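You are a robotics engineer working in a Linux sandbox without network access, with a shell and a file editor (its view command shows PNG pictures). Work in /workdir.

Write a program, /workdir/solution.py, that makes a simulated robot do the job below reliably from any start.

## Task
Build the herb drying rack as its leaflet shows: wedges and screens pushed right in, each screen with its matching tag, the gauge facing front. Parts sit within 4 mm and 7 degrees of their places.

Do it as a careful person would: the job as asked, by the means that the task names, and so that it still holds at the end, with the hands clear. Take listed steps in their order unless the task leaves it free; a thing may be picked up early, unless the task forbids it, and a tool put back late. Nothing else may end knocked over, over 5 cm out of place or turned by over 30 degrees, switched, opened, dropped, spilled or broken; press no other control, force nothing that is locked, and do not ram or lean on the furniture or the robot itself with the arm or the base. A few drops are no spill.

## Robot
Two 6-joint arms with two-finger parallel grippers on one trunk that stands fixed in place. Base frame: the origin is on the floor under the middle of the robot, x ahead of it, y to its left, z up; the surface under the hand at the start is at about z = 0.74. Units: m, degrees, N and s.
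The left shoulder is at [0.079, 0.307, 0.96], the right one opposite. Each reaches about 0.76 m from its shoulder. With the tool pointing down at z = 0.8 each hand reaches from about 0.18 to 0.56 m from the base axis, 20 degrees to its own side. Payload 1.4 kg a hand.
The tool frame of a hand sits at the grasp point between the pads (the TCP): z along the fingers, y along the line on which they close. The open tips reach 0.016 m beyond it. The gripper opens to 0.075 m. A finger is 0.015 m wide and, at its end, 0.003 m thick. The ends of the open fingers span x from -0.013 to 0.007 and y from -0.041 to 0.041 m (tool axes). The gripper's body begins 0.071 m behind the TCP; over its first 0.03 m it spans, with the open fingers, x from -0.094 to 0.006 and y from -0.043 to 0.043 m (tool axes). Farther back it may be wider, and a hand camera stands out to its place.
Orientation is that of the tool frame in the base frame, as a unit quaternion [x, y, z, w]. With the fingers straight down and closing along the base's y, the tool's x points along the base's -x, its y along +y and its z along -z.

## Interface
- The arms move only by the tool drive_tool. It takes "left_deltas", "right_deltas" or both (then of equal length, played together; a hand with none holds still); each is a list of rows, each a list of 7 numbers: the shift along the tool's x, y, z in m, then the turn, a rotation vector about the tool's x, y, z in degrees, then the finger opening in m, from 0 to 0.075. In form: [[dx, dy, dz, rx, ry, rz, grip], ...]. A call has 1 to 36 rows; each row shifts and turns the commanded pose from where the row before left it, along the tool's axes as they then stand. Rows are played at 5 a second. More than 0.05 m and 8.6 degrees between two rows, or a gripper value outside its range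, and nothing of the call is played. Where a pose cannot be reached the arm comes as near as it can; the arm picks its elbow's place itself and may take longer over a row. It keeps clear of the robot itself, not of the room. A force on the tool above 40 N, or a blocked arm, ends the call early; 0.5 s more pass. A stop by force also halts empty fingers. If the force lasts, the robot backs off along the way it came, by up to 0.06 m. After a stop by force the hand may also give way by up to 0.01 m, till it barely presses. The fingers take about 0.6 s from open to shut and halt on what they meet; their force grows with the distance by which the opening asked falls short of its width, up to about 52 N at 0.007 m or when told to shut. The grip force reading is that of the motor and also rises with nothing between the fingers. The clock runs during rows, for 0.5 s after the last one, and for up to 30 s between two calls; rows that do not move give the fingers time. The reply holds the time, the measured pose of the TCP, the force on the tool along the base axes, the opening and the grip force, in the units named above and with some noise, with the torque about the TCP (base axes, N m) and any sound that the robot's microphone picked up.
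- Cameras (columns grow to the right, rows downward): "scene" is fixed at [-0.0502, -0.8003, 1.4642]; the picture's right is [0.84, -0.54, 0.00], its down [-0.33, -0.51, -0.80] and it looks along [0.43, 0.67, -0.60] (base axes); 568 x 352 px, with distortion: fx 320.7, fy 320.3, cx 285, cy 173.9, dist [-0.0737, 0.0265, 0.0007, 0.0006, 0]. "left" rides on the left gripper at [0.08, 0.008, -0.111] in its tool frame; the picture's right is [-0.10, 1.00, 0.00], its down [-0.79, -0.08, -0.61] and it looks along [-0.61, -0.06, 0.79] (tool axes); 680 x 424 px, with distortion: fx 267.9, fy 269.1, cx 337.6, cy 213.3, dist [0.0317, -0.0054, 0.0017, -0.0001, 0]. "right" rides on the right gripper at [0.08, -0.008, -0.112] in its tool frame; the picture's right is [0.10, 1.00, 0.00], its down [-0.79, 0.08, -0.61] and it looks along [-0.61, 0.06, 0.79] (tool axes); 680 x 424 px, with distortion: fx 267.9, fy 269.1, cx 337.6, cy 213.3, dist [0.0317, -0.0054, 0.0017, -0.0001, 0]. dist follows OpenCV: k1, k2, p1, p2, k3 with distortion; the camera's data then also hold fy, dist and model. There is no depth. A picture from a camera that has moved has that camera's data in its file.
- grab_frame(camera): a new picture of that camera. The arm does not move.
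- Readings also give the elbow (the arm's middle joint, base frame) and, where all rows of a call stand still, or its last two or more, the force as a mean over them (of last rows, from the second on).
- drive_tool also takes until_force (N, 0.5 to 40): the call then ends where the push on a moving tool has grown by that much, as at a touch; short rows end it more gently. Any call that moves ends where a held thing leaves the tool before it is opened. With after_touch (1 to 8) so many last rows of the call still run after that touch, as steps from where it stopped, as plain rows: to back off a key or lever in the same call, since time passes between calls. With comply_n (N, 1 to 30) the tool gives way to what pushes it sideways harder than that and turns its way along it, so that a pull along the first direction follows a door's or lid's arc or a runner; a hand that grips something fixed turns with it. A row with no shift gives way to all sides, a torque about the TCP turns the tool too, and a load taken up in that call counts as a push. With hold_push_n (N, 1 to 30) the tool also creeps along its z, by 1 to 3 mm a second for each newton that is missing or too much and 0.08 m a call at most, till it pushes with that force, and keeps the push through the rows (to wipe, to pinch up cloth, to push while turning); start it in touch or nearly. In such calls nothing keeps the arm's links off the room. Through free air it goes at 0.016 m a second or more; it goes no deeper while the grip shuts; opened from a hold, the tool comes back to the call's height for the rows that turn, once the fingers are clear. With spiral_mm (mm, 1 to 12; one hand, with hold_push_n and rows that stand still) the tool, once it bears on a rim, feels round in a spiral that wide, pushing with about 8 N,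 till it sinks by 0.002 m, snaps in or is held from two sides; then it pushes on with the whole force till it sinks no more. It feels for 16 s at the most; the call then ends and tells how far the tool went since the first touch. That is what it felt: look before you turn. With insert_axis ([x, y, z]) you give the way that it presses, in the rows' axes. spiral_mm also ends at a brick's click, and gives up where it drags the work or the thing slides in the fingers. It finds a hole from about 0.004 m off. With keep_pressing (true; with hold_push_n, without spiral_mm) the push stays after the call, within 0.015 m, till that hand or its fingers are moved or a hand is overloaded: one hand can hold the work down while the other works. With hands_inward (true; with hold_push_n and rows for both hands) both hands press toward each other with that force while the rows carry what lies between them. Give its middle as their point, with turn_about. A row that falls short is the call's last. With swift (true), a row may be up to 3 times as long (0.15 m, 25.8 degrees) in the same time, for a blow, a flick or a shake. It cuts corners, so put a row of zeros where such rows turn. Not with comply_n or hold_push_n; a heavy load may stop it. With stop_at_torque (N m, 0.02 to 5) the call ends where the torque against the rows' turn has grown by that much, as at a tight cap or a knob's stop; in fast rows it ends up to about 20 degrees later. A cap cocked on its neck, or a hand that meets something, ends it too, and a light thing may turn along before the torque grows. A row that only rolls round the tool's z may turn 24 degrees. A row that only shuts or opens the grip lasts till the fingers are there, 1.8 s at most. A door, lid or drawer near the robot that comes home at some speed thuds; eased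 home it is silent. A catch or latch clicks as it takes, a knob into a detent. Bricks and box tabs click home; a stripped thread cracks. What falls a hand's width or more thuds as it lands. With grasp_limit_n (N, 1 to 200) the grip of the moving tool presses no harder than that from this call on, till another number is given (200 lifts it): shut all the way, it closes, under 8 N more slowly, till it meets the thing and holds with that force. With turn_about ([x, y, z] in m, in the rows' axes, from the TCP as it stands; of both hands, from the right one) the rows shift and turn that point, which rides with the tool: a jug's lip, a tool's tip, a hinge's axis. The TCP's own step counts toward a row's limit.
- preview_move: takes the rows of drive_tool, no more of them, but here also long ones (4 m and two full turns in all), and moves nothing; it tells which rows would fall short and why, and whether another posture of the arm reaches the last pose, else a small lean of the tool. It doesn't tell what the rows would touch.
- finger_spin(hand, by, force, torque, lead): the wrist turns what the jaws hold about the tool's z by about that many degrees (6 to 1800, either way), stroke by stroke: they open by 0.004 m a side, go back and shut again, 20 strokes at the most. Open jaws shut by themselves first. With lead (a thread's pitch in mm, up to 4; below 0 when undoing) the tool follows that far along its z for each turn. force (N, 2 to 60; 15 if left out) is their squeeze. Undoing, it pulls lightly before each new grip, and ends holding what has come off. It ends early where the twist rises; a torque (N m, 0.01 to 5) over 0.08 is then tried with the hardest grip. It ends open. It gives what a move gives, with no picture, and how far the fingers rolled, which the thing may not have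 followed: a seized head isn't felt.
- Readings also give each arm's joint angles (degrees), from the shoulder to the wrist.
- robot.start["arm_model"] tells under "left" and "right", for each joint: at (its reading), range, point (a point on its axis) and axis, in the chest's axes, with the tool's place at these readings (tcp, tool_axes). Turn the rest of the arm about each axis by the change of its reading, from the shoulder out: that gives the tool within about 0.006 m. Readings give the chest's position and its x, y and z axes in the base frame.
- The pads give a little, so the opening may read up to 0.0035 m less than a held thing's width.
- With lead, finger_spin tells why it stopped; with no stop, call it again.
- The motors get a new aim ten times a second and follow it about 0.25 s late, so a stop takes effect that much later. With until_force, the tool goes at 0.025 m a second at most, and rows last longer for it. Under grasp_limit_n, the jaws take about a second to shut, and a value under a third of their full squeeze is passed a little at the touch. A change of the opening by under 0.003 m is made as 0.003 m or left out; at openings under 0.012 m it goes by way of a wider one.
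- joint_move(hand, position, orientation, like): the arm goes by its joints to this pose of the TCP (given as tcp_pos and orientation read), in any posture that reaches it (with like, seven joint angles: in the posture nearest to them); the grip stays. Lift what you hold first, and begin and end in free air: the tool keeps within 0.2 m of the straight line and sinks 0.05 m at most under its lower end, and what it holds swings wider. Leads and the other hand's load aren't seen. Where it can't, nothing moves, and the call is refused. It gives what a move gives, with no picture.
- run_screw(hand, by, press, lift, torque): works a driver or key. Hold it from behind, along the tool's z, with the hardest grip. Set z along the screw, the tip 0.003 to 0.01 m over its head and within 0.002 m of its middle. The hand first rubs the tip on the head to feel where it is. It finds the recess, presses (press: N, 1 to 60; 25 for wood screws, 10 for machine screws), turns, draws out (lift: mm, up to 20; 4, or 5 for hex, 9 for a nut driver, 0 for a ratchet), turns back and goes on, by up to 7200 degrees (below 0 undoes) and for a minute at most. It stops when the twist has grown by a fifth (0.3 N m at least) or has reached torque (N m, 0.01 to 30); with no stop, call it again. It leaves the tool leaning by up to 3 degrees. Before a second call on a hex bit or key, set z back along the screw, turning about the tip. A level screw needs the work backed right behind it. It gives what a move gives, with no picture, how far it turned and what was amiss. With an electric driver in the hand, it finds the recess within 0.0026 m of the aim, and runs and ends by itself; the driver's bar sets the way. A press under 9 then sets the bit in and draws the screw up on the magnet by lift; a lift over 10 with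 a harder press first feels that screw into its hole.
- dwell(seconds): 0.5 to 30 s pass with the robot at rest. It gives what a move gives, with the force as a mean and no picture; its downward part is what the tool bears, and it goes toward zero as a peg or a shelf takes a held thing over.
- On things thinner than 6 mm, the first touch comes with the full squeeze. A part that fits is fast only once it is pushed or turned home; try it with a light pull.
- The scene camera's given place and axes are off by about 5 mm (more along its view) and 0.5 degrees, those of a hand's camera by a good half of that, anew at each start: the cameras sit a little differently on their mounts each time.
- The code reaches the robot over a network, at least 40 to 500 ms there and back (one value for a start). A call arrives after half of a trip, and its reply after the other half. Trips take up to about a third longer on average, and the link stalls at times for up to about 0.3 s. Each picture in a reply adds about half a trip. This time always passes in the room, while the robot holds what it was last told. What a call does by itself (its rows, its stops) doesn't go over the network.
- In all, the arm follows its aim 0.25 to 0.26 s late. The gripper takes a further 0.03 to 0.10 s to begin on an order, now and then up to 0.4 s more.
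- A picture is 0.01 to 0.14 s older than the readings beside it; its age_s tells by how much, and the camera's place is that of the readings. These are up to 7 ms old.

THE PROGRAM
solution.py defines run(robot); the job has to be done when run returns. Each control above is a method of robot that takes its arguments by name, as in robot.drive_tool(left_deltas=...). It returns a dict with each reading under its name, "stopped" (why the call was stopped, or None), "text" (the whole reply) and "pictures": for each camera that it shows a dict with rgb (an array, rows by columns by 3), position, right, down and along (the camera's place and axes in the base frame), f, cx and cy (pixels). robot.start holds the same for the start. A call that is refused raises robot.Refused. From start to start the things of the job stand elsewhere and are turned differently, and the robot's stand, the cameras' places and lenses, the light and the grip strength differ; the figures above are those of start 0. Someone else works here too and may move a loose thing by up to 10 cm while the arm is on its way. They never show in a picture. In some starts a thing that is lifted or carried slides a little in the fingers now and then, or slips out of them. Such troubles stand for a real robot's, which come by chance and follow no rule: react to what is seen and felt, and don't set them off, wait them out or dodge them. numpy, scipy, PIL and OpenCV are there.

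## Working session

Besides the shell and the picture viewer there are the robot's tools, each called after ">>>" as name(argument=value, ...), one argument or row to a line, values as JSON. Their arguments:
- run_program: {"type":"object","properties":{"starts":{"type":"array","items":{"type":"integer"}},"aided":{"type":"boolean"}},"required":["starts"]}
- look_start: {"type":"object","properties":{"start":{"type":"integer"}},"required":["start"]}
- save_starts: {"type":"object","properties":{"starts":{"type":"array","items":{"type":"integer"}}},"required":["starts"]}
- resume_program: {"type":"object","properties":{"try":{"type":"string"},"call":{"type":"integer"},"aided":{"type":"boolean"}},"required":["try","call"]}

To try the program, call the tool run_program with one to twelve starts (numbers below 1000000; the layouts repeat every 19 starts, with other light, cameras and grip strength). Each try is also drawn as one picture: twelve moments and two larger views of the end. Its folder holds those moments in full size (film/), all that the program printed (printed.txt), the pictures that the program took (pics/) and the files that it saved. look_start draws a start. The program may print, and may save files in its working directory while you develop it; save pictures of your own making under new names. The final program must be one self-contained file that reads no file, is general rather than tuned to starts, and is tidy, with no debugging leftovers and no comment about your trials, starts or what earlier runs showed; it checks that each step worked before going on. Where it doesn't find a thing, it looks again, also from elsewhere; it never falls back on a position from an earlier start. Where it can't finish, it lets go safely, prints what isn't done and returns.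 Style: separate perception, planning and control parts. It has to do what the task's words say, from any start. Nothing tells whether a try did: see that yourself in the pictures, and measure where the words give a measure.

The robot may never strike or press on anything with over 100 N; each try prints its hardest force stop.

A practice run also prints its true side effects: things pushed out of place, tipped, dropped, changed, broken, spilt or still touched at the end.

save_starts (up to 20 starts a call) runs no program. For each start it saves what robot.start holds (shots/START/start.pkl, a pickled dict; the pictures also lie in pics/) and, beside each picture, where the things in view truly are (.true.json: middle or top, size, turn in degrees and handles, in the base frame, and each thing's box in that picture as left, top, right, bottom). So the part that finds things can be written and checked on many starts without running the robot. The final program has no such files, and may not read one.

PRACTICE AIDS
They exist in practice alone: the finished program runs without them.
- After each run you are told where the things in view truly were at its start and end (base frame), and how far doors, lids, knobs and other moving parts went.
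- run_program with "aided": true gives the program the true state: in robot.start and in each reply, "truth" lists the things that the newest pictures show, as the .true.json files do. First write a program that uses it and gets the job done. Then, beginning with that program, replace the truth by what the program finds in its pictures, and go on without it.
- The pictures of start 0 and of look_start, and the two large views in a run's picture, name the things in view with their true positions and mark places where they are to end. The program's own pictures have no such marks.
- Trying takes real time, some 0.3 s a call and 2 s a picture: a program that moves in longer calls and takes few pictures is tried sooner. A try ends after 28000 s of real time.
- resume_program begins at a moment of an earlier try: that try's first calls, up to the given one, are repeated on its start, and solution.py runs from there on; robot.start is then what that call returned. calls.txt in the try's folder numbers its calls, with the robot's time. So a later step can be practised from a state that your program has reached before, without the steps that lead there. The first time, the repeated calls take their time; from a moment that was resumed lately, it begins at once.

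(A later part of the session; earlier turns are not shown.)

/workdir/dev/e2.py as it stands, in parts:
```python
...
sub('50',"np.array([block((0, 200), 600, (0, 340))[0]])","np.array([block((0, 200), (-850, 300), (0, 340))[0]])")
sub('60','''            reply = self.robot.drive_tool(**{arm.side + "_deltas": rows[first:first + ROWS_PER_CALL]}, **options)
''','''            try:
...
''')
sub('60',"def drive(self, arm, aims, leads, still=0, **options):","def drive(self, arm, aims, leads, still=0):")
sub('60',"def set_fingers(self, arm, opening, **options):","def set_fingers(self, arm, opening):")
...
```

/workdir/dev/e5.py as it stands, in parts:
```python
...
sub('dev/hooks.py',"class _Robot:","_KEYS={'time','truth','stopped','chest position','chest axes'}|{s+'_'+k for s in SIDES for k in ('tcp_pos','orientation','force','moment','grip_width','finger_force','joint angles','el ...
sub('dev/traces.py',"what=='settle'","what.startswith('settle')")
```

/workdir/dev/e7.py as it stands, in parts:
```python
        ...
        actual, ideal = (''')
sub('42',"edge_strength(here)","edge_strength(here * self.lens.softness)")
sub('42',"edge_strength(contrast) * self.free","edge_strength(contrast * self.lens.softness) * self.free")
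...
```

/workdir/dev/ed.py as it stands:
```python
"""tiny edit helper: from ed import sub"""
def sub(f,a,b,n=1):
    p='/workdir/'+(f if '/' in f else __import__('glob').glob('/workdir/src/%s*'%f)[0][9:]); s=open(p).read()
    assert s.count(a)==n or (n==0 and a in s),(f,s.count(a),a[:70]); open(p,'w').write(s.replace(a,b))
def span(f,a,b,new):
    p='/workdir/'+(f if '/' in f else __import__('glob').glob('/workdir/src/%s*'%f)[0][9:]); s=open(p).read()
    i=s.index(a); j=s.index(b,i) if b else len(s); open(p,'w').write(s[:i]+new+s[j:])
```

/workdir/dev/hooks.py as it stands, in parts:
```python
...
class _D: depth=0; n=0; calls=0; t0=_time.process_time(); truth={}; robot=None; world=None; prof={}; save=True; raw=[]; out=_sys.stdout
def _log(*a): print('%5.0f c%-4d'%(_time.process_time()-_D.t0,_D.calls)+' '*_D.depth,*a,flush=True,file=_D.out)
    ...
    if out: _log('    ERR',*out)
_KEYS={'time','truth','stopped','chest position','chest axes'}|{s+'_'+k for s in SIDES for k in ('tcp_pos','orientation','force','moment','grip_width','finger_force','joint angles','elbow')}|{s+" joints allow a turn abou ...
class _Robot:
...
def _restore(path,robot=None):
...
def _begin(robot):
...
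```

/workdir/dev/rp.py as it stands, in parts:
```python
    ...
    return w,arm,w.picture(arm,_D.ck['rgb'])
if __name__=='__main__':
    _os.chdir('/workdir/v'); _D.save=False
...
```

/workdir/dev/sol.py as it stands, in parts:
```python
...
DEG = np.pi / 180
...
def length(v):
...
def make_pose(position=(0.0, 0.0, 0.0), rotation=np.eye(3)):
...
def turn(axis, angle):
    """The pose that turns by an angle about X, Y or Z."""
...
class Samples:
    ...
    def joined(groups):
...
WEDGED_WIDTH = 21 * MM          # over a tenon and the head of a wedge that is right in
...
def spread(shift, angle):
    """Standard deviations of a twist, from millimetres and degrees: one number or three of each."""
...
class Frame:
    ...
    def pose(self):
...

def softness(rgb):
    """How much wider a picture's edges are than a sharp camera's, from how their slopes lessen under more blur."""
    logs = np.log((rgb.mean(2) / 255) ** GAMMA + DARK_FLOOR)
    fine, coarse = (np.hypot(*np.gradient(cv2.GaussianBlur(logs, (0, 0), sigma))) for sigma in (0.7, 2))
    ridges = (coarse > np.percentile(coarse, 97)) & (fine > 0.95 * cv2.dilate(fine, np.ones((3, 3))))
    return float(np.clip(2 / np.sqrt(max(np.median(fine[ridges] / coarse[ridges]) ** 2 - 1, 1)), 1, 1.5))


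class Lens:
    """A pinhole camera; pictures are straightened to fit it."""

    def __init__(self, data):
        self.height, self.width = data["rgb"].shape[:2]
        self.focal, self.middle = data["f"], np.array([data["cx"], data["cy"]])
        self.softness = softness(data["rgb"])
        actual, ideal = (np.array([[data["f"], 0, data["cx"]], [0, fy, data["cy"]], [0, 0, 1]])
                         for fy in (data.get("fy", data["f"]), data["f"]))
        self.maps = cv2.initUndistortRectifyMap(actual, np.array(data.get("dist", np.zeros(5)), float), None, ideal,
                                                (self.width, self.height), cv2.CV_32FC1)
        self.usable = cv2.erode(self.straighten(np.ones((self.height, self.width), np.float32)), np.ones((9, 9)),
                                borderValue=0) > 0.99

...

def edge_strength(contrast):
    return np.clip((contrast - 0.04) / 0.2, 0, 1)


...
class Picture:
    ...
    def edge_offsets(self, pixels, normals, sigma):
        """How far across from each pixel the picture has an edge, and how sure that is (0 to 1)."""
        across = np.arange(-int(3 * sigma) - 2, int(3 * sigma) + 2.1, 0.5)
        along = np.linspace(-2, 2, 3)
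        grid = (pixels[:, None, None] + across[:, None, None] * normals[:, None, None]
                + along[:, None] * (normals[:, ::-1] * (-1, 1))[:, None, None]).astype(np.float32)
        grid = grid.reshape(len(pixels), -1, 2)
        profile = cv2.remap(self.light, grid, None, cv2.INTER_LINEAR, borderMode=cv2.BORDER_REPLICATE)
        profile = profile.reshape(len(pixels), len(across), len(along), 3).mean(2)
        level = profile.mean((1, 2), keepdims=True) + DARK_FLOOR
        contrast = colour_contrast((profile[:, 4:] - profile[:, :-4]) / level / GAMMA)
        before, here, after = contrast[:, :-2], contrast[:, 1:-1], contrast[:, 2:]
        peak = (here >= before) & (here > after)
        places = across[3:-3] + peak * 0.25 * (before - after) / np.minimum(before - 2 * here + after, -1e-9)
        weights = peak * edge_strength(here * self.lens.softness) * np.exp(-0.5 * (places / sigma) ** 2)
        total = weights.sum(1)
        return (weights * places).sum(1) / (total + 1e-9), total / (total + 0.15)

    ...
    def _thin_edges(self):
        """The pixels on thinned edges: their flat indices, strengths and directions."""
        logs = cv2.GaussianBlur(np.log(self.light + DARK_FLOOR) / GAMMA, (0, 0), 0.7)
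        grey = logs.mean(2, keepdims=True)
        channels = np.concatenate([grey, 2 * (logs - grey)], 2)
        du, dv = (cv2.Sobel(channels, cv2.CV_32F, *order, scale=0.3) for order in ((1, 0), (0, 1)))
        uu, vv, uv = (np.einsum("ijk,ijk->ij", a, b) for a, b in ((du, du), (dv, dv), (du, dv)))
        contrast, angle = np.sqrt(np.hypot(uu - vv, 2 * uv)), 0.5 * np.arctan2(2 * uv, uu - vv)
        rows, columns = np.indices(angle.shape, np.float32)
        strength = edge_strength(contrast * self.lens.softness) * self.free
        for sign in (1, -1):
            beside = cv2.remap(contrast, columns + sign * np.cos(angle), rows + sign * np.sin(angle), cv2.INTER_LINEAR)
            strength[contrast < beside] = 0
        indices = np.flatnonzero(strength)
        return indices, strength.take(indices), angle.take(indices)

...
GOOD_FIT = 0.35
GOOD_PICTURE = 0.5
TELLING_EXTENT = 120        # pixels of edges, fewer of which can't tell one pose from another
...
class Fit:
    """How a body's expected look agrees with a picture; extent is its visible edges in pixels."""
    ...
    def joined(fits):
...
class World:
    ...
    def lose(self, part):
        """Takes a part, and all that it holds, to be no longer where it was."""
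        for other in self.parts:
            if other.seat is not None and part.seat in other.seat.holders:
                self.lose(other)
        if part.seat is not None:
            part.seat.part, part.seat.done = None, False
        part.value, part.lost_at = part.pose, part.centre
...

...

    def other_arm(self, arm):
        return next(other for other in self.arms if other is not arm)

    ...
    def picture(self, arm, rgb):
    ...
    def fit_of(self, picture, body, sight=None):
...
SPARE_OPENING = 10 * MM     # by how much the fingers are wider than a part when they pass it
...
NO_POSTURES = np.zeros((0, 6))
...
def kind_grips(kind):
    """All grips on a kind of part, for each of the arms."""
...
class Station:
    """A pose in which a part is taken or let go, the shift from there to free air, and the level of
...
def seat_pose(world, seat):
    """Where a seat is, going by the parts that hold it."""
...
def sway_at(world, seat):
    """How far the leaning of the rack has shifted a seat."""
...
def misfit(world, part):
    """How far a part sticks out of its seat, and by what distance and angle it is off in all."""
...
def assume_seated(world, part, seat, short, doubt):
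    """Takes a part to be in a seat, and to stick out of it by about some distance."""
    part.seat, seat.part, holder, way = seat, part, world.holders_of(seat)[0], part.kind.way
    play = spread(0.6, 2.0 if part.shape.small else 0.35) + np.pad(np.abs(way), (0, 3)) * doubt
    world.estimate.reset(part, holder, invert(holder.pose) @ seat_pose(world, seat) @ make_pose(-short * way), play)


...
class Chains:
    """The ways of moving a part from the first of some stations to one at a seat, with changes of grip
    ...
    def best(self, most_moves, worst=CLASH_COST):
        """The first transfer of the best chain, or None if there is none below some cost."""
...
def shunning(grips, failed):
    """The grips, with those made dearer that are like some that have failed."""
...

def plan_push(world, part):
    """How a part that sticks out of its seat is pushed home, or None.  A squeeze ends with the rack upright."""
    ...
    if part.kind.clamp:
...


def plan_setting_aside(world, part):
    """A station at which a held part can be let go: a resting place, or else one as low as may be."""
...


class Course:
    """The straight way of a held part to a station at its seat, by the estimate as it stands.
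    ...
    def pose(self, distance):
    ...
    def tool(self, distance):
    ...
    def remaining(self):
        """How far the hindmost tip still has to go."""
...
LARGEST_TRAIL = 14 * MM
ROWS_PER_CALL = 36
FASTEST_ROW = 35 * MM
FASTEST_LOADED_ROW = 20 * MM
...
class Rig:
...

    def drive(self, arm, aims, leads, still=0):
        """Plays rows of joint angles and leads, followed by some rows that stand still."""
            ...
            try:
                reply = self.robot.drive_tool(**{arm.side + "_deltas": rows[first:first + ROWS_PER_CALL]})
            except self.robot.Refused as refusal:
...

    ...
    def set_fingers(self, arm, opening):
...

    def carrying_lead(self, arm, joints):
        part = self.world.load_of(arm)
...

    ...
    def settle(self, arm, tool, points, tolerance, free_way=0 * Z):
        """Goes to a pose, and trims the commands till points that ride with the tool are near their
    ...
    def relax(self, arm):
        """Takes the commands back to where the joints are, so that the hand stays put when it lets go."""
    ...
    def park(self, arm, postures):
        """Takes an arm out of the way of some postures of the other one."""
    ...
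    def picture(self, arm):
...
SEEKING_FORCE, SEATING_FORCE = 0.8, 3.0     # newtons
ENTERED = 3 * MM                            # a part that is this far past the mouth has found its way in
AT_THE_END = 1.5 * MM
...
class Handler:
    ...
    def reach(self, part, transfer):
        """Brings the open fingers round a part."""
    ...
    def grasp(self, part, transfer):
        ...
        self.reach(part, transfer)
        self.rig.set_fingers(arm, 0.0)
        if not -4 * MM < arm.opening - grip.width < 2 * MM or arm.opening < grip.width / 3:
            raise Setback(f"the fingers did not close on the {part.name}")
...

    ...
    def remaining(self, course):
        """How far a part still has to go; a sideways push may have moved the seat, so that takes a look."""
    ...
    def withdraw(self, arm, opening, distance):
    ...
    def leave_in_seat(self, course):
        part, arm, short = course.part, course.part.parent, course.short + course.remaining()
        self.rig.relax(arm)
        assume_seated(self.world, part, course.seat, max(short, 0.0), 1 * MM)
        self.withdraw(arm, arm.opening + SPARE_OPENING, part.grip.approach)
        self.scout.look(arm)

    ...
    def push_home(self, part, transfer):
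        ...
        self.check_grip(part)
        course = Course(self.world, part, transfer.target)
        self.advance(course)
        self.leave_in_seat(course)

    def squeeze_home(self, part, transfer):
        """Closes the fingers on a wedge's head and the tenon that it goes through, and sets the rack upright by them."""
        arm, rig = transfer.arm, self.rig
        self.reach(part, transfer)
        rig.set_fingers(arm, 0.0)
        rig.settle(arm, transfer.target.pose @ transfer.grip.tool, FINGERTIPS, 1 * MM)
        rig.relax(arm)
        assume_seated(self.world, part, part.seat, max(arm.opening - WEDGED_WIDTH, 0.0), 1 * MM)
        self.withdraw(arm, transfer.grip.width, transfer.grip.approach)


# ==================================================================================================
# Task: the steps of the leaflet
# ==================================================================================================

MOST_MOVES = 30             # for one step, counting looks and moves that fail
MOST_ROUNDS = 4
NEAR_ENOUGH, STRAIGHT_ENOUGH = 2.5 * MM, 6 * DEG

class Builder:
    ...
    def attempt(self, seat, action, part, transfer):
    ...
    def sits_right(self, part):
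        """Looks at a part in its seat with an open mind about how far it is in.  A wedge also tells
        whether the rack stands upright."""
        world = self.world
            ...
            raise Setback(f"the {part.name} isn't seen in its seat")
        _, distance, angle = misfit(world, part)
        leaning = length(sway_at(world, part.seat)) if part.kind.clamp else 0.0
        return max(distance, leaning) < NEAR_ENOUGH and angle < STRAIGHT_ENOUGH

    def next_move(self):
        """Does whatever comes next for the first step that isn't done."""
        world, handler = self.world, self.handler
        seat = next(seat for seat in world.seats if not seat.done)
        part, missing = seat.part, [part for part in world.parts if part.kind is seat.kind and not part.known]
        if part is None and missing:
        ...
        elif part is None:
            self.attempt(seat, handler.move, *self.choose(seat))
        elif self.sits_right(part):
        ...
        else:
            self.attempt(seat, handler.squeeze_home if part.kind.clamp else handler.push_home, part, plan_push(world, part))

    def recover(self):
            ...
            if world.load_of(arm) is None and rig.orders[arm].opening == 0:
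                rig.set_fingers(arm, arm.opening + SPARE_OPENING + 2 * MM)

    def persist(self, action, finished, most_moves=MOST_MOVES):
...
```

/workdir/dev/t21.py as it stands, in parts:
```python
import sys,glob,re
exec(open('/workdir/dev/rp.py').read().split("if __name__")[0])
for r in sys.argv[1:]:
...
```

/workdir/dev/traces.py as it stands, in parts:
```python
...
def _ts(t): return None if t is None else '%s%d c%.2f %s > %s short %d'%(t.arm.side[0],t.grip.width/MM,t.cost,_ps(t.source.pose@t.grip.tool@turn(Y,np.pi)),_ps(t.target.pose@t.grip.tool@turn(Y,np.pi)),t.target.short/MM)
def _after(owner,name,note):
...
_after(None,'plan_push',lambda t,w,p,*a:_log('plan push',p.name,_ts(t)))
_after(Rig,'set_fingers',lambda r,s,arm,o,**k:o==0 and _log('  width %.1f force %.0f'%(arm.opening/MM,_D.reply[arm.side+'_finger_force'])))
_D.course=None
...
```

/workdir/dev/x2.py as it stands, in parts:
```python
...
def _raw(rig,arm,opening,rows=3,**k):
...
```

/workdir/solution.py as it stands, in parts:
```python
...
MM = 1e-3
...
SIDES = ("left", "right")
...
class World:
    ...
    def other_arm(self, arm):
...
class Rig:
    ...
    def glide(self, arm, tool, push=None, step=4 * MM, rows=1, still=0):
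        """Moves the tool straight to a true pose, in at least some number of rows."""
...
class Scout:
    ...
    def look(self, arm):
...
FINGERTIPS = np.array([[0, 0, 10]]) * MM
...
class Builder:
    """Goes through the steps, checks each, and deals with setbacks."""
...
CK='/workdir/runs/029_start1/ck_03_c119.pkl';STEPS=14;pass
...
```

```bash
cd /workdir && grep -a "RAW\|SEATED\|plan\|glide\|LEAN\|TEXT" runs/033_start1/log.txt | cut -c7-200 | sed 's/trim \[[^]]*\] //; s/  */ /g'; ls runs/033_start1
```

```text
c119 plan wedge r13 c1.17 (-183.5 -357.1 6.2|-122.9 0.8 0.7) > (63.8 -42.4 239.0|149.5 -89.9 -149.3) short 19
c119 plan wedge r13 c0.70 (-127.0 -412.8 24.0|-23.5 -25.2 0.0) > (69.5 -42.4 244.2|0.2 -25.1 -0.1) short 19
c120 TEXT left_mean force: [0.27, 0.06, 0.23]
c120 TEXT right_mean force: [-2.25, -0.5, -0.97]
c133 TEXT left_mean force: [0.13, -0.32, 0.13]
c133 TEXT right_mean force: [0.16, -0.26, 0.4]
c151 glide err [1.7 1.3 0.6] f [0.6, 2.4, 1.1] rem -6.6/5 side [ 1.3 -0. 0.7 1.3 -0. 0.7]
c152 LEAN -7.6
c155 glide err [ 0.2 1.7 -0.1] f [0.6, 0.9, 0.3] rem 1.4/5 side [ 0.2 -0. 0. 0.2 0. -0.2]
c159 TEXT left_mean force: [-0.92, 0.72, 0.74]
c159 TEXT right_mean force: [1.65, 0.8, 0.39]
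c161 LEAN 0.9
c163 SEATED right wedge off (-20.7 -0.1 0.7|-1.2 2.0 2.7) nominal (-20.4 0.4 1.1|-0.9 2.3 2.4)
c163 plan push wedge r48 c0.84 (70.9 -55.8 246.5|0.0 -19.8 0.3) > (70.2 -65.5 246.0|-0.2 -20.0 0.0) short 0
c165 TEXT left_mean force: [-0.57, 0.92, 0.34]
c165 TEXT right_mean force: [1.14, 0.3, 1.02]
c172 TEXT left_mean force: [-1.15, 0.83, -0.09]
c172 TEXT right_mean force: [1.0, 0.27, 1.28]
c172 RAW 0.0 {'grasp_limit_n': 1} width 39.4 force 2.7 (71.2 -55.6 246.5|0.2 -19.7 -0.2) top b [ 481 -109 964] y-90 t0 wedge [ 481 -163 985] y90 t2
c173 TEXT left_mean force: [-1.03, 0.52, -0.01]
c173 TEXT right_mean force: [1.16, 0.43, 1.51]
c173 RAW 0.0 {'grasp_limit_n': 2} width 39.4 force 3.3 (71.2 -55.6 246.5|0.2 -19.7 -0.2) top b [ 481 -109 964] y-90 t0 wedge [ 481 -163 985] y90 t2
c174 TEXT left_mean force: [-1.02, 0.77, -0.23]
c174 TEXT right_mean force: [1.2, 0.09, 1.44]
c174 RAW 0.0 {'grasp_limit_n': 3} width 39.4 force 3.0 (71.2 -55.6 246.5|0.2 -19.7 -0.2) top b [ 481 -109 964] y-90 t0 wedge [ 481 -163 985] y90 t2
c176 TEXT left_mean force: [-0.93, 1.01, 0.15]
c176 TEXT right_mean force: [1.28, 0.37, 1.6]
c176 RAW 0.0 {'grasp_limit_n': 4} width 39.4 force 2.8 (70.7 -55.4 247.1|0.4 -19.7 -0.2) top b [ 481 -109 964] y-90 t0 wedge [ 481 -163 985] y90 t3
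c177 TEXT left_mean force: [-1.01, 0.71, 0.33]
c177 TEXT right_mean force: [-0.75, -0.13, 0.71]
c177 RAW 0.0 {'grasp_limit_n': 6} width 36.4 force 5.0 (70.7 -55.2 247.1|0.4 -19.7 -0.2) top b [ 481 -107 964] y-90 t0 wedge [ 481 -164 985] y90 t3
c178 TEXT left_mean force: [-1.0, 0.92, -0.03]
c178 TEXT right_mean force: [-0.11, -0.03, 0.81]
c178 RAW 0.0 {'grasp_limit_n': 8} width 36.4 force 5.6 (70.7 -55.2 247.1|0.4 -19.7 -0.2) top b [ 481 -107 964] y-90 t0 wedge [ 481 -164 985] y90 t3
c179 LEAN 2.4
c180 TEXT left_mean force: [-1.36, 0.73, -0.12]
c180 TEXT right_mean force: [1.39, 0.71, 1.85]
c180 RAW 0.0 {'grasp_limit_n': 12} width 34.0 force 9.1 (70.7 -55.1 247.5|0.4 -19.7 -0.0) top b [ 481 -106 964] y-90 t0 wedge [ 481 -165 985] y90 t3
c181 TEXT left_mean force: [-0.97, 0.97, 0.1]
c181 TEXT right_mean force: [1.04, 0.73, 3.24]
c181 RAW 0.0 {'grasp_limit_n': 16} width 33.7 force 15.8 (70.8 -54.4 247.6|0.4 -19.7 0.2) top b [ 481 -105 964] y-90 t0 wedge [ 481 -164 985] y90 t3
c182 TEXT left_mean force: [-1.2, 0.84, -0.12]
c182 TEXT right_mean force: [-0.53, -0.1, 0.09]
c182 RAW 0.0 {'grasp_limit_n': 24} width 21.8 force 17.5 (70.7 -55.5 247.8|0.7 -19.7 -0.3) top b [ 481 -100 965] y-90 t0 wedge [ 481 -171 985] y91 t2
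c183 TEXT left_mean force: [-1.15, 0.65, 0.02]
c183 TEXT right_mean force: [1.35, 0.37, 0.8]
c183 RAW 0.0 {'grasp_limit_n': 40} width 21.4 force 35.6 (70.7 -55.8 247.6|0.5 -19.7 -0.5) top b [ 481 -101 964] y-90 t0 wedge [ 481 -172 985] y90 t2
c184 LEAN 8.3
c184 {'choose': (1, 3), 'plan_path': (7, 1), 'picture': (14, 1), 'fuse': (14, 6), 'take': (1, 2), 'park': (1, 1), 'ranked_views': (3, 1), 'observe': (1, 1), 'seek': (1, 1), 'advance': (1, 0), '
calls.txt
ck_03_c119.pkl
ck_squeeze_c171.pkl
ck_stop_c184.pkl
film
film.png
log.txt
o_039.jpg
o_040.jpg
o_041.jpg
o_042.jpg
o_043.jpg
o_044.jpg
o_045.jpg
o_046.jpg
o_047.jpg
o_048.jpg
o_049.jpg
o_050.jpg
o_051.jpg
o_052.jpg
pics
printed.txt
solution.py
start.pkl
```

```bash
cd /workdir && sed -i "s/'joint angles','elbow')/'joint angles','elbow','mean force')/" dev/hooks.py && cat > dev/x3.py <<'E'
def run(robot):
    robot=_begin(robot); rig=_restore(CK,robot); w=rig.world; b=Builder(rig); arm=w.arms[SIDES.index('right')]; other=w.other_arm(arm)
    b.scout.look(other)
    _raw(rig,arm,0.0,3); b.scout.look(other)
    if arm.opening>25*MM:
        _raw(rig,arm,40*MM); _raw(rig,arm,0.0,6,grasp_limit_n=6)
        rig.glide(arm,arm.pose,(FINGERTIPS[0],-4*Z),rows=4); _raw(rig,arm,0.0); b.scout.look(other)
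        for n in (12,24,40): _raw(rig,arm,0.0,6,grasp_limit_n=n)
        b.scout.look(other)
E
./db '033_start1/ck_sq*' && cat dev/x2.py dev/x3.py >> solution.py
```

```text
CK='/workdir/runs/033_start1/ck_squeeze_c171.pkl';STEPS=14;pass
```

>>> resume_program(
  try="033_start1",
  call=171,
  aided=true,
)

```text
start 1: the program ran to its end; ended at 467 s after 12 calls; force stops 0; side effects: dr side1 is still touched; dr key1 is still touched; picture: runs/034_start1/film.png
truly, at the start (base frame, m): side frame middle [0.495, 0.283, 0.872], turned -90.0 degrees; side frame middle [0.496, 0.231, 0.872], turned 90.0 degrees; top bar middle [0.398, -0.528, 0.76], turned 117.0 degrees; wedge key middle [0.217, -0.454, 0.747], turned -32.0 degrees; wedge key middle [0.279, -0.533, 0.764], turned 67.0 degrees; humidity gauge middle [0.486, -0.503, 0.788], turned -90.0 degrees; nettle screen middle [0.328, -0.313, 0.76], turned -90.0 degrees; nettle tag middle [0.291, 0.226, 0.771], turned -90.0 degrees; calendula screen middle [0.488, 0.097, 0.76], turned -90.0 degrees; calendula tag middle [0.29, 0.288, 0.771], turned -90.0 degrees; lavender screen middle [0.328, 0.097, 0.76], turned -90.0 degrees; lavender tag middle [0.361, 0.226, 0.771], turned -90.0 degrees; chamomile screen middle [0.488, -0.313, 0.76], turned -90.0 degrees; chamomile tag middle [0.36, 0.288, 0.771], turned -90.0 degrees; teal work board middle [0.406, -0.108, 0.757], turned -90.0 degrees; rack base middle [0.481, -0.108, 0.765], turned -90.0 degrees
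truly, at the end (base frame, m): side frame middle [0.481, -0.036, 0.876], turned -90.0 degrees; side frame middle [0.481, -0.176, 0.876], turned 90.0 degrees; top bar middle [0.481, -0.104, 0.964], turned -90.0 degrees; wedge key middle [0.217, -0.454, 0.747], turned -32.0 degrees; wedge key middle [0.481, -0.165, 0.987], turned 92.0 degrees; humidity gauge middle [0.486, -0.503, 0.788], turned -90.0 degrees; nettle screen middle [0.328, -0.313, 0.76], turned -90.0 degrees; calendula screen middle [0.488, 0.097, 0.76], turned -90.0 degrees; lavender screen middle [0.328, 0.097, 0.76], turned -90.0 degrees; lavender tag middle [0.361, 0.226, 0.771], turned -90.0 degrees; chamomile screen middle [0.488, -0.313, 0.76], turned -90.0 degrees; rack base middle [0.481, -0.108, 0.765], turned -90.0 degrees; teal work board middle [0.406, -0.108, 0.757], turned -90.0 degrees; herb drying rack leaflet middle [0.744, -0.098, 0.873], turned -98.0 degrees
```

```bash
cd /workdir && grep -a "RAW\|SEATED\|plan\|glide\|LEAN\|TEXT" runs/034_start1/log.txt | cut -c7-200 | sed 's/trim \[[^]]*\] //; s/  */ /g'; ls runs/034_start1/pics; python3 - <<'E'
import cv2,glob,numpy as np
fs=sorted(glob.glob('/workdir/runs/034_start1/pics/*left*.png'))[-4:]
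ims=[cv2.imread(f)[::-1,::-1] for f in fs]
cv2.imwrite('/workdir/v/a.png',np.hstack([cv2.resize(im[150:424,170:510],None,fx=1.1,fy=1.1) for im in ims]))
E
```

```text
c173 RAW 0.0 {} width 30.9 force 60.0 (70.7 -50.7 249.9|-0.2 -20.0 1.4) top b [ 482 -100 965] y-90 t0 wedge [ 481 -161 987] y92 t10
c174 LEAN 7.9
c175 RAW 40.0 {} width 39.8 force 0.3 (70.8 -53.5 247.6|0.2 -20.0 0.5) top b [ 481 -106 964] y-90 t0 wedge [ 481 -167 987] y92 t10
c176 RAW 0.0 {'grasp_limit_n': 6} width 32.6 force 10.6 (71.1 -54.4 246.3|0.1 -19.6 0.0) top b [ 481 -105 964] y-90 t0 wedge [ 481 -166 987] y92 t10
c178 RAW 0.0 {} width 32.6 force 10.1 (70.8 -54.5 245.6|0.2 -19.4 -0.2) top b [ 481 -104 964] y-90 t0 wedge [ 481 -165 987] y92 t9
c179 LEAN 3.8
c180 RAW 0.0 {'grasp_limit_n': 12} width 32.6 force 10.5 (70.8 -54.5 245.6|0.2 -19.4 -0.2) top b [ 481 -104 964] y-90 t0 wedge [ 481 -165 987] y92 t9
c181 RAW 0.0 {'grasp_limit_n': 24} width 32.3 force 22.4 (70.8 -54.3 245.6|0.2 -19.5 -0.1) top b [ 481 -104 964] y-90 t0 wedge [ 481 -165 987] y92 t9
c182 RAW 0.0 {'grasp_limit_n': 40} width 32.0 force 34.5 (70.8 -53.8 245.6|0.2 -19.5 0.1) top b [ 481 -104 964] y-90 t0 wedge [ 481 -165 987] y92 t10
212_left.json
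212_left.png
213_left.json
213_left.png
216_left.json
216_left.png
221_left.json
221_left.png
226_left.json
226_left.png
```

View /workdir/v/a.png

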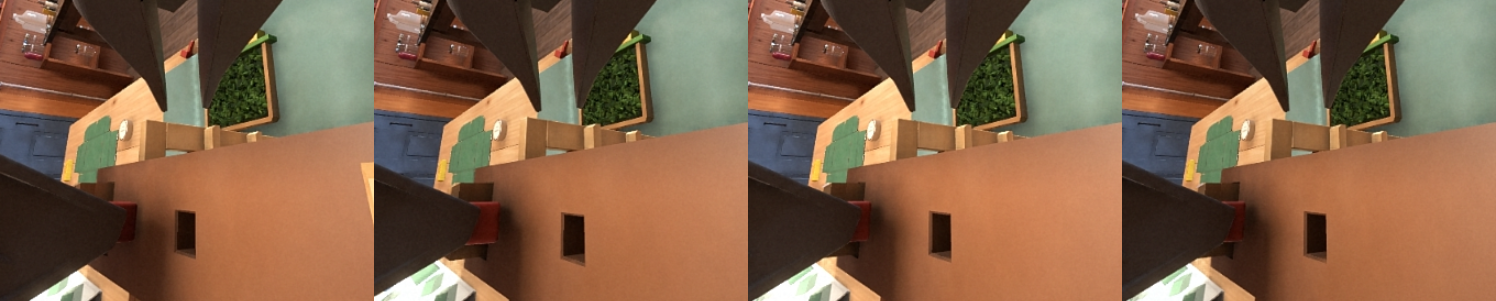

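```bash
cd /workdir/dev && cat > e8.py <<'E'
from ed import *
sub('60',"def drive(self, arm, aims, leads, still=0):","def drive(self, arm, aims, leads, still=0, **options):")
sub('60',"rows[first:first + ROWS_PER_CALL]})","rows[first:first + ROWS_PER_CALL]}, **options)")
sub('60','''    def carrying_lead(''','''    def shut_fingers(self, arm, force=NO_FORCE_LIMIT):
        orders = self.orders[arm]
        orders.opening = 0.0
        self.drive(arm, orders.aim[None], orders.lead[None], 4, grasp_limit_n=force)

    def carrying_lead(''')
sub('60',"ROWS_PER_CALL = 36\n","NO_FORCE_LIMIT = 200\nROWS_PER_CALL = 36\n")
sub('74',"        self.rig.set_fingers(arm, 0.0)\n","        self.rig.shut_fingers(arm)\n")
sub('74',"ENTERED = 3","SQUEEZES = (5, 8, 11, 15, 19, 24, 30, 38, NO_FORCE_LIMIT)\nENTERED = 3")
sub('74','''        course = Course(self.world, part, transfer.target)
''','''        course = Course(self.world, part, transfer.target)
        self.rig.glide(transfer.arm, course.tool(max(course.remaining(), 0.0)), rows=3)
''')
span('74',"    def squeeze_home",None,'''    def squeeze_home(self, part, transfer):
        """Closes the fingers on a wedge's head and the tenon that it goes through, and keeps the rack
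        upright by them.  The force rises slowly, as a sudden one tips the wedge and jams it."""
        arm, rig = transfer.arm, self.rig
        self.reach(part, transfer)
        for force in SQUEEZES:
            rig.shut_fingers(arm, force)
            short = max(arm.opening - WEDGED_WIDTH, 0.0)
            assume_seated(self.world, part, part.seat, short, 1 * MM + short / 4)
            upright = transfer.target.pose @ make_pose(-short / 2 * part.kind.way) @ transfer.grip.tool
            rig.glide(arm, upright, (FINGERTIPS[0], -SEEKING_FORCE * Z))
        rig.shut_fingers(arm, SQUEEZES[1])
        rig.settle(arm, upright, FINGERTIPS, 1 * MM)
        rig.relax(arm)
        self.withdraw(arm, transfer.grip.width, transfer.grip.approach)


''')
sub('52','''    play = spread(0.6, 2.0 if part.shape.small else 0.35) + np.pad(np.abs(way), (0, 3)) * doubt
''','''    play = spread(0.6 + np.abs(way) * doubt / MM, 1 + doubt / MM if part.shape.small else 0.35)
''')
span('52',"def plan_push","def plan_setting_aside",'''def plan_in_seat(world, part, kind, start, end, short=0.0):
    stations = [Station(start, 0 * Z), Station(end, (start - end)[:3, 3], seat=part.seat, short=short, attitude=np.eye(4))]
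    return Chains(world, part, stations, shunning(kind_grips(kind), part.seat.failed_grips)).best(1)


def plan_push(world, part):
    """How a part that sits badly is set straight and, unless that takes a squeeze, pushed home; or None."""
    short = max(misfit(world, part)[0], 0.0) if part.kind.clamp else 0.0
    return plan_in_seat(world, part, part.kind, part.pose, seat_pose(world, part.seat) @ make_pose(-short * part.kind.way), short)


def plan_squeeze(world, part):
    """How a part is squeezed home, so that the rack ends upright; or None."""
    start = seat_pose(world, part.seat) @ make_pose(-misfit(world, part)[0] / 2 * part.kind.way)
    return plan_in_seat(world, part, part.kind.clamp, start, world.base.pose @ part.seat.nominal)


''')
sub('78','''        """Looks at a part in its seat with an open mind about how far it is in.  A wedge also tells
        whether the rack stands upright."""''','''        """Looks at a part in its seat with an open mind about how far it is in.  Once the frames are
        joined, their leaning is judged, and put right, at the wedges."""''')
sub('78','''        _, distance, angle = misfit(world, part)
        leaning = length(sway_at(world, part.seat)) if part.kind.clamp else 0.0
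        return max(distance, leaning) < NEAR_ENOUGH and angle < STRAIGHT_ENOUGH
''','''        short, distance, angle = misfit(world, part)
        if part.kind.clamp:
            distance = max(distance, length(sway_at(world, part.seat)))
        elif world.held_by(part):
            distance = abs(short)
        return distance < NEAR_ENOUGH and angle < STRAIGHT_ENOUGH

    def put_right(self, part):
        askew = misfit(self.world, part)[2] >= STRAIGHT_ENOUGH
        transfer = plan_push(self.world, part) if askew or not part.kind.clamp else None
        if transfer is None and part.kind.clamp:
            self.attempt(part.seat, self.handler.squeeze_home, part, plan_squeeze(self.world, part))
        else:
            self.attempt(part.seat, self.handler.push_home, part, transfer)
''')
sub('78','''            self.attempt(seat, handler.squeeze_home if part.kind.clamp else handler.push_home, part, plan_push(world, part))
''','''            self.put_right(part)
''')
sub('78','''        world, handler = self.world, self.handler
        seat = next(seat for seat in world.seats if not seat.done)
        part, missing = seat.part, [part for part in world.parts if''','''        seat = next(seat for seat in self.world.seats if not seat.done)
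        part, missing = seat.part, [part for part in self.world.parts if''')
sub('78',"self.attempt(seat, handler.move,","self.attempt(seat, self.handler.move,")
sub('78','''                rig.set_fingers(arm, arm.opening + SPARE_OPENING + 2 * MM)
''','''                rig.relax(arm)
                rig.set_fingers(arm, arm.opening + SPARE_OPENING + 2 * MM)
                rig.park(arm, NO_POSTURES)
''')
sub('44','''        for other in self.parts:
            if other.seat is not None and part.seat in other.seat.holders:
                self.lose(other)
''','''        for other in self.held_by(part):
            self.lose(other)
''')
sub('44','''    def other_arm(''','''    def held_by(self, part):
        return [other for other in self.parts if other.seat is not None and part.seat in other.seat.holders]

    def other_arm(''')
sub('dev/traces.py',"_after(Rig,'set_fingers',lambda r,s,arm,o,**k:o==0 and _log(","_after(None,'plan_squeeze',lambda t,w,p,*a:_log('plan squeeze',p.name,_ts(t)))\n_after(Rig,'shut_fingers',lambda r,s,arm,*a:_log(")
E
PYTHONPATH=. python3 e8.py; cd ..; ./db; cat > dev/t23.py <<'E'
import sys,glob
exec(open('/workdir/dev/rp.py').read().split("if __name__")[0])
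for r,ck in (('029_start2','ck_02_c114'),('029_start2','ck_01_c81'),('029_start6','ck_02_c117'),('029_start6','ck_01_c86'),('029_start6','ck_00_c60')):
    rig=_restore('/workdir/runs/%s/%s.pkl'%(r,ck)); w=rig.world
    f=[f for f in sorted(glob.glob('/workdir/runs/%s/pics/*.png'%r)) if '/000_' not in f][_D.n-1]; arm=w.arms[SIDES.index(f.split('_')[-1][:-4])]; s=w.lenses[arm].softness
    for k in (1,s,1.6):
        w.lenses[arm].softness=k; pic=w.picture(arm,cv2.imread(f)[...,::-1]); a=Fit.joined([w.fit_of(pic,b) for b in w.bodies]).edges
        pic.pose=pic.pose@turn(X,1.3*DEG)@turn(Y,1.3*DEG); print('%.2f: %.2f / %.2f'%(k,a,Fit.joined([w.fit_of(pic,b) for b in w.bodies]).edges),end='   ')
    print(arm.side)
E
python3 dev/t23.py
```

```text
CK=None;STEPS=14;pass
1.00: 0.75 / -0.38   1.16: 0.75 / -0.39   1.60: 0.72 / -0.39   right
1.00: 0.74 / -0.31   1.16: 0.73 / -0.32   1.60: 0.71 / -0.34   right
1.00: 0.83 / -0.37   1.06: 0.83 / -0.37   1.60: 0.80 / -0.36   left
1.00: 0.68 / -0.44   1.29: 0.68 / -0.44   1.60: 0.67 / -0.44   right
1.00: 0.86 / -0.31   1.06: 0.85 / -0.31   1.60: 0.82 / -0.29   left
```

```bash
cd /workdir/dev && cat > e9.py <<'E'
from ed import *
span('42',"def softness(rgb)","class Lens:","")
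sub('42','''        self.softness = softness(data["rgb"])
''','')
sub('42',"edge_strength(here * self.lens.softness)","edge_strength(here)")
sub('42',"edge_strength(contrast * self.lens.softness)","edge_strength(contrast)")
sub('44',"GOOD_PICTURE = 0.5","GOOD_PICTURE = 0.4")
E
PYTHONPATH=. python3 e9.py; cd ..; ./db - "Builder.persist.__defaults__=(16,)"
```

```text
CK=None;STEPS=14;Builder.persist.__defaults__=(16,)
```

>>> run_program(
  starts=[1,2,3,6],
  aided=true,
)

```text
start 1: the program ran to its end; ended at 1761 s after 680 calls; force stops 0; side effects: none; picture: runs/035_start1/film.png
truly, at the start (base frame, m): side frame middle [0.495, 0.283, 0.872], turned -90.0 degrees; side frame middle [0.496, 0.231, 0.872], turned 90.0 degrees; top bar middle [0.398, -0.528, 0.76], turned 117.0 degrees; wedge key middle [0.217, -0.454, 0.747], turned -32.0 degrees; wedge key middle [0.279, -0.533, 0.764], turned 67.0 degrees; humidity gauge middle [0.486, -0.503, 0.788], turned -90.0 degrees; nettle screen middle [0.328, -0.313, 0.76], turned -90.0 degrees; nettle tag middle [0.291, 0.226, 0.771], turned -90.0 degrees; calendula screen middle [0.488, 0.097, 0.76], turned -90.0 degrees; calendula tag middle [0.29, 0.288, 0.771], turned -90.0 degrees; lavender screen middle [0.328, 0.097, 0.76], turned -90.0 degrees; lavender tag middle [0.361, 0.226, 0.771], turned -90.0 degrees; chamomile screen middle [0.488, -0.313, 0.76], turned -90.0 degrees; chamomile tag middle [0.36, 0.288, 0.771], turned -90.0 degrees; teal work board middle [0.406, -0.108, 0.757], turned -90.0 degrees; rack base middle [0.481, -0.108, 0.765], turned -90.0 degrees
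truly, at the end (base frame, m): side frame middle [0.481, -0.038, 0.876], turned -90.0 degrees; side frame middle [0.481, -0.179, 0.876], turned 90.0 degrees; top bar middle [0.481, -0.108, 0.964], turned -90.0 degrees; humidity gauge middle [0.486, -0.503, 0.788], turned -90.0 degrees; nettle screen middle [0.461, -0.109, 0.808], turned -89.0 degrees; calendula screen middle [0.464, -0.107, 0.846], turned -90.0 degrees; lavender tag middle [0.235, -0.069, 0.751], turned -134.0 degrees; chamomile screen middle [0.488, -0.313, 0.76], turned -90.0 degrees; chamomile tag middle [0.361, 0.288, 0.771], turned -90.0 degrees; teal work board middle [0.406, -0.108, 0.757], turned -90.0 degrees; rack base middle [0.481, -0.108, 0.765], turned -90.0 degrees; wrapped soap middle [0.491, -0.769, 0.749], turned -6.0 degrees
Setback: the right arm was stopped: out of reach
Setback: the right arm was stopped: out of reach
Setback: the right arm was stopped: out of reach
Setback: the right arm was stopped: out of reach
Setback: the left hand doesn't get to its place
Setback: the lavender tag isn't seen in the hand
Setback: the lavender tag isn't seen in the hand
Setback: the lavender tag isn't seen in the hand
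Setback: the lavender tag isn't seen in the hand
Setback: the lavender tag isn't seen in the hand
Setback: the lavender tag isn't seen in the hand
Setback: the lavender tag isn't seen in the hand
Setback: the lavender tag isn't seen in the hand
Setback: the lavender tag isn't seen in the hand
Setback: the lavender tag isn't seen in the hand
Setback: the lavender tag isn't seen in the hand
Setback: the lavender tag isn't seen in the hand
Setback: the lavender tag isn't seen in the hand
Setback: the lavender tag isn't seen in the hand
UNDONE ['lavender screen'] False

start 2: the program ran to its end; ended at 2195 s after 862 calls; force stops 0; side effects: none; picture: runs/035_start2/film.png
truly, at the start (base frame, m): side frame middle [0.488, 0.34, 0.872], turned -85.0 degrees; side frame middle [0.493, 0.288, 0.872], turned 95.0 degrees; top bar middle [0.516, -0.381, 0.76], turned 5.0 degrees; wedge key middle [0.296, -0.387, 0.764], turned 51.0 degrees; wedge key middle [0.402, -0.463, 0.764], turned 6.0 degrees; humidity gauge middle [0.552, -0.443, 0.788], turned -85.0 degrees; nettle screen middle [0.377, -0.269, 0.76], turned -85.0 degrees; nettle tag middle [0.289, 0.264, 0.771], turned -85.0 degrees; calendula screen middle [0.498, 0.154, 0.76], turned -85.0 degrees; calendula tag middle [0.283, 0.326, 0.771], turned -85.0 degrees; lavender screen middle [0.338, 0.139, 0.76], turned -85.0 degrees; lavender tag middle [0.359, 0.271, 0.771], turned -85.0 degrees; chamomile screen middle [0.536, -0.254, 0.76], turned -85.0 degrees; chamomile tag middle [0.353, 0.333, 0.771], turned -85.0 degrees; teal work board middle [0.435, -0.058, 0.757], turned -85.0 degrees; rack base middle [0.51, -0.05, 0.765], turned -85.0 degrees
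truly, at the end (base frame, m): side frame middle [0.504, 0.019, 0.876], turned -85.0 degrees; side frame middle [0.517, -0.121, 0.876], turned 95.0 degrees; top bar middle [0.51, -0.051, 0.964], turned -85.0 degrees; wedge key middle [0.503, 0.021, 0.985], turned -85.0 degrees; wedge key middle [0.517, -0.123, 0.985], turned 95.0 degrees; humidity gauge middle [0.552, -0.443, 0.788], turned -85.0 degrees; nettle screen middle [0.49, -0.055, 0.808], turned -85.0 degrees; nettle tag middle [0.437, -0.015, 0.819], turned -85.0 degrees; calendula screen middle [0.492, -0.051, 0.846], turned -85.0 degrees; calendula tag middle [0.44, -0.011, 0.857], turned -85.0 degrees; lavender screen middle [0.493, -0.051, 0.884], turned -85.0 degrees; lavender tag middle [0.441, -0.012, 0.895], turned -85.0 degrees; chamomile screen middle [0.481, -0.055, 0.922], turned -85.0 degrees; chamomile tag middle [0.369, -0.289, 0.766], turned -29.0 degrees; teal work board middle [0.435, -0.058, 0.757], turned -85.0 degrees; rack base middle [0.51, -0.051, 0.765], turned -85.0 degrees
Setback: the nettle tag isn't seen in the hand
Setback: the nettle tag isn't seen in the hand
Setback: the nettle tag isn't seen in the hand
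Setback: the nettle tag isn't seen in the hand
Setback: the calendula tag isn't seen in the hand
Setback: the lavender tag has shifted in the fingers
Setback: the lavender tag isn't where it was
Setback: the chamomile tag isn't seen in the hand
Setback: the chamomile tag isn't seen in the hand
Setback: the chamomile tag isn't seen in the hand
Setback: the chamomile tag isn't seen in its seat
Setback: no way was found to handle the chamomile tag
Setback: the chamomile tag isn't seen in the hand
Setback: the chamomile screen isn't seen in the hand
UNDONE ['chamomile screen'] True

start 3: the program ran to its end; ended at 2011 s after 783 calls; force stops 0; side effects: none; picture: runs/035_start3/film.png
truly, at the start (base frame, m): side frame middle [0.584, 0.355, 0.872], turned -90.0 degrees; side frame middle [0.584, 0.303, 0.872], turned 90.0 degrees; top bar middle [0.546, -0.366, 0.76], turned 0.0 degrees; wedge key middle [0.474, -0.067, 0.764], turned 81.0 degrees; wedge key middle [0.474, -0.452, 0.764], turned 31.0 degrees; humidity gauge middle [0.577, -0.431, 0.788], turned -90.0 degrees; nettle screen middle [0.419, -0.184, 0.76], turned -1.0 degrees; nettle tag middle [0.379, 0.298, 0.771], turned -90.0 degrees; calendula screen middle [0.577, 0.169, 0.76], turned -90.0 degrees; calendula tag middle [0.379, 0.36, 0.771], turned -90.0 degrees; lavender screen middle [0.417, 0.169, 0.76], turned -90.0 degrees; lavender tag middle [0.449, 0.298, 0.771], turned -90.0 degrees; chamomile screen middle [0.578, -0.241, 0.76], turned -90.0 degrees; chamomile tag middle [0.449, 0.36, 0.771], turned -90.0 degrees; plantain salve tin middle [0.423, -0.667, 0.749], turned -90.0 degrees; teal work board middle [0.495, -0.036, 0.757], turned -90.0 degrees
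truly, at the end (base frame, m): side frame middle [0.572, 0.035, 0.876], turned -90.0 degrees; side frame middle [0.572, -0.105, 0.876], turned 90.0 degrees; top bar middle [0.571, -0.035, 0.964], turned 90.0 degrees; wedge key middle [0.571, -0.107, 0.985], turned 90.0 degrees; wedge key middle [0.571, 0.037, 0.985], turned -90.0 degrees; humidity gauge middle [0.571, -0.035, 0.99], turned -93.0 degrees; nettle screen middle [0.554, -0.034, 0.808], turned -90.0 degrees; nettle tag middle [0.507, 0.009, 0.819], turned -89.0 degrees; calendula screen middle [0.555, -0.033, 0.846], turned -90.0 degrees; calendula tag middle [0.507, 0.01, 0.857], turned -90.0 degrees; lavender screen middle [0.555, -0.035, 0.884], turned -90.0 degrees; lavender tag middle [0.506, 0.009, 0.895], turned -89.0 degrees; chamomile screen middle [0.554, -0.035, 0.922], turned -90.0 degrees; chamomile tag middle [0.506, 0.009, 0.933], turned -89.0 degrees; teal work board middle [0.496, -0.036, 0.757], turned -90.0 degrees; rack base middle [0.571, -0.035, 0.765], turned -90.0 degrees
Setback: the calendula tag isn't seen in the hand
Setback: the right hand doesn't get to its place
Setback: the fingers did not close on the chamomile screen
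Setback: the chamomile screen isn't where it was
Setback: the right hand doesn't get to its place
BUILT [] True

start 6: the program ran to its end; ended at 1334 s after 600 calls; force stops 0; side effects: none; picture: runs/035_start6/film.png
truly, at the start (base frame, m): side frame middle [0.525, 0.359, 0.872], turned -90.0 degrees; side frame middle [0.525, 0.307, 0.872], turned 90.0 degrees; top bar middle [0.488, -0.362, 0.76], turned 0.0 degrees; wedge key middle [0.282, -0.051, 0.764], turned -177.0 degrees; wedge key middle [0.363, -0.459, 0.764], turned -5.0 degrees; humidity gauge middle [0.519, -0.427, 0.788], turned -90.0 degrees; nettle screen middle [0.36, -0.238, 0.76], turned -90.0 degrees; nettle tag middle [0.32, 0.301, 0.771], turned -90.0 degrees; calendula screen middle [0.518, 0.173, 0.76], turned -90.0 degrees; calendula tag middle [0.32, 0.363, 0.771], turned -90.0 degrees; lavender screen middle [0.358, 0.172, 0.76], turned -90.0 degrees; lavender tag middle [0.39, 0.301, 0.771], turned -90.0 degrees; chamomile screen middle [0.52, -0.237, 0.76], turned -90.0 degrees; chamomile tag middle [0.39, 0.363, 0.771], turned -90.0 degrees; teal work board middle [0.437, -0.032, 0.757], turned -90.0 degrees; rack base middle [0.512, -0.032, 0.765], turned -90.0 degrees
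truly, at the end (base frame, m): side frame middle [0.512, 0.038, 0.876], turned -90.0 degrees; side frame middle [0.513, -0.102, 0.876], turned 90.0 degrees; top bar middle [0.513, -0.031, 0.964], turned 90.0 degrees; wedge key middle [0.512, 0.04, 0.985], turned -91.0 degrees; wedge key middle [0.513, -0.103, 0.984], turned 91.0 degrees; humidity gauge middle [0.519, -0.427, 0.788], turned -90.0 degrees; nettle screen middle [0.492, -0.032, 0.808], turned -91.0 degrees; nettle tag middle [0.444, 0.013, 0.819], turned -91.0 degrees; calendula screen middle [0.495, -0.034, 0.846], turned -90.0 degrees; calendula tag middle [0.402, -0.072, 0.754], turned -97.0 degrees; lavender screen middle [0.358, 0.172, 0.76], turned -90.0 degrees; chamomile screen middle [0.52, -0.237, 0.76], turned -90.0 degrees; teal work board middle [0.437, -0.032, 0.757], turned -90.0 degrees; rack base middle [0.512, -0.032, 0.765], turned -90.0 degrees; plantain salve tin middle [0.365, -0.663, 0.749], turned -90.0 degrees; wrapped soap middle [0.525, -0.692, 0.749], turned -6.0 degrees
Setback: the right arm was stopped: stopped in row 8 (right hand): the held thing left the tool; the commanded pose is now the measured one
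Setback: the nettle tag isn't seen in the hand
Setback: the nettle tag isn't seen in the hand
Setback: the nettle tag isn't seen in the hand
Setback: the nettle tag isn't seen in the hand
Setback: the nettle tag isn't seen in the hand
Setback: the calendula tag isn't seen in the hand
Setback: the calendula tag isn't seen in the hand
Setback: the calendula tag isn't seen in the hand
Setback: the calendula tag isn't seen in the hand
Setback: the calendula tag isn't seen in the hand
Setback: the calendula tag isn't seen in the hand
Setback: the calendula tag isn't seen in the hand
Setback: the calendula tag isn't seen in the hand
Setback: the calendula tag isn't seen in the hand
Setback: the calendula tag isn't seen in the hand
Setback: the calendula tag isn't seen in the hand
Setback: the calendula tag isn't seen in the hand
Setback: the calendula tag isn't seen in the hand
Setback: the calendula tag isn't seen in the hand
Setback: the calendula tag isn't seen in the hand
UNDONE ['calendula screen'] False
```

```bash
cd /workdir; for s in 1 2 3 6; do echo "-- $s"; grep -a -B3 "!! Setback.*isn't seen in the hand" runs/035_start$s/log.txt | grep -a "pic\|width" | awk '{$1="";printf "%s;",$0}' | sed 's/  */ /g; s/pic //g; s/ OK//g' | cut -c1-700; echo; done; for s in 1 2 3 6; do awk '/squeeze_home/{f=1;printf "\n"} /sits_right/{f=0} f&&/width/{printf "%s ",$4}' runs/035_start$s/log.txt; done
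```

```text
-- 1
 c612 126 left 0.83 lavt -0.37/-0.3/295; c618 129 left 0.84 lavt -0.31/-0.3/293; c624 132 left 0.85 lavt -0.28/-0.3/293; c630 135 left 0.85 lavt -0.30/-0.3/293; c636 138 left 0.88 lavt 0.07/-0.2/299; c642 141 left 0.83 lavt -0.32/-0.3/300; c648 144 left 0.87 lavt -0.25/-0.3/295; c653 146 left 0.86 lavt 0.03/-1.0/297; c658 148 left 0.89 lavt 0.01/-1.0/297; c662 150 left 1.24 lavt 0.34/-1.0/295; c667 152 left 0.91 lavt 0.03/-0.9/293; c672 154 left 0.90 lavt -0.06/-1.0/293; c676 156 left 0.90 lavt 0.04/-1.0/299; c680 158 left 1.05 lavt -0.08/-1.0/293;

-- 2
 c380 79 right 1.06 nett 0.57/-0.1/48; c381 80 right 1.08 nett 0.59/-0.2/48; c387 82 right 0.71 nett 0.45/-0.4/52; c388 83 right 0.74 nett 0.55/-0.4/52; c395 85 right 0.75 nett 0.45/-0.5/53; c396 86 right 0.77 nett 0.46/-0.5/53; c401 88 right 0.72 nett 0.42/-0.5/53; c402 89 right 0.70 nett 0.44/-0.4/53; c491 108 left 1.01 calt 0.58/-0.3/101; c688 151 left 0.53 cals 0.30/-0.7/457 lavs 0.32/-0.3/594 lavt 0.30/-0.0/145 chat 0.19/-0.4/113; c689 152 left 0.53 cals 0.29/-0.7/455 lavs 0.26/-0.3/593 lavt 0.30/0.0/145 chat 0.32/-0.4/113; c694 154 left 0.57 cals 0.28/-0.4/470 lavs 0.26/-0.3/599 chat 0.30/-0.4/118; c695 155 left 0.58 cals 0.26/-0.5/470 lavs 0.31/-0.3/599 chat 0.21/-0.4/115; c700 157 le

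-- 3
 c416 90 left 0.86 calt 0.58/-0.1/287; c417 91 left 0.86 calt 0.56/-0.1/287;

-- 6
 c413 81 right 0.61 racb -0.40/0.0/114 nett 0.51/-0.1/62; c414 82 right 0.60 racb -0.41/0.0/114 nett 0.53/-0.1/62; c420 85 right 0.56 racb -0.55/-0.0/133 sidf 0.26/-0.1/379 nett 0.49/-0.1/75; c425 87 right 0.66 racb -0.38/-0.4/106 nett 0.52/-0.1/69; c426 88 right 0.65 racb -0.60/-0.4/106 nett 0.57/-0.1/69; c431 90 right 0.56 racb -0.41/-0.1/114 nett 0.05/0.6/67; c432 91 right 0.57 racb -0.40/-0.1/114 nett 0.15/0.7/67; c438 93 right 0.61 racb -0.32/0.0/115 nett 0.49/0.0/67; c439 94 right 0.62 racb -0.39/0.0/115 nett 0.45/0.0/53; c503 107 left 1.07 calt 0.43/0.1/108; c504 108 left 1.07 calt 0.51/0.1/111; c511 110 left 0.84 calt 0.12/0.4/104; c512 111 left 0.84 calt 0.13/0.4/103; c537 119 left 


36.4 36.4 33.7 32.0 21.4 21.4 21.1 21.1 21.1 21.4 
40.5 33.7 33.7 33.3 33.3 24.8 21.8 21.1 21.1 21.8 

38.5 38.2 34.1 22.9 21.6 21.3 21.3 21.3 21.1 21.6 
39.8 37.7 37.7 37.7 33.8 22.4 21.3 21.3 21.1 21.6 

37.8 33.8 23.0 21.6 21.6 21.4 21.2 21.2 21.2 21.6 
39.0 29.6 21.8 21.6 21.6 21.4 21.2 21.2 21.2 21.6 

39.6 37.2 37.2 35.7 24.0 21.6 21.3 21.3 21.0 21.6 
21.9 21.9 21.9 21.6 21.6 21.6 21.3 21.3 21.0 21.6 
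38.1 37.8 37.8 33.6 27.6 21.9 21.6 21.6 21.3 21.9 
```

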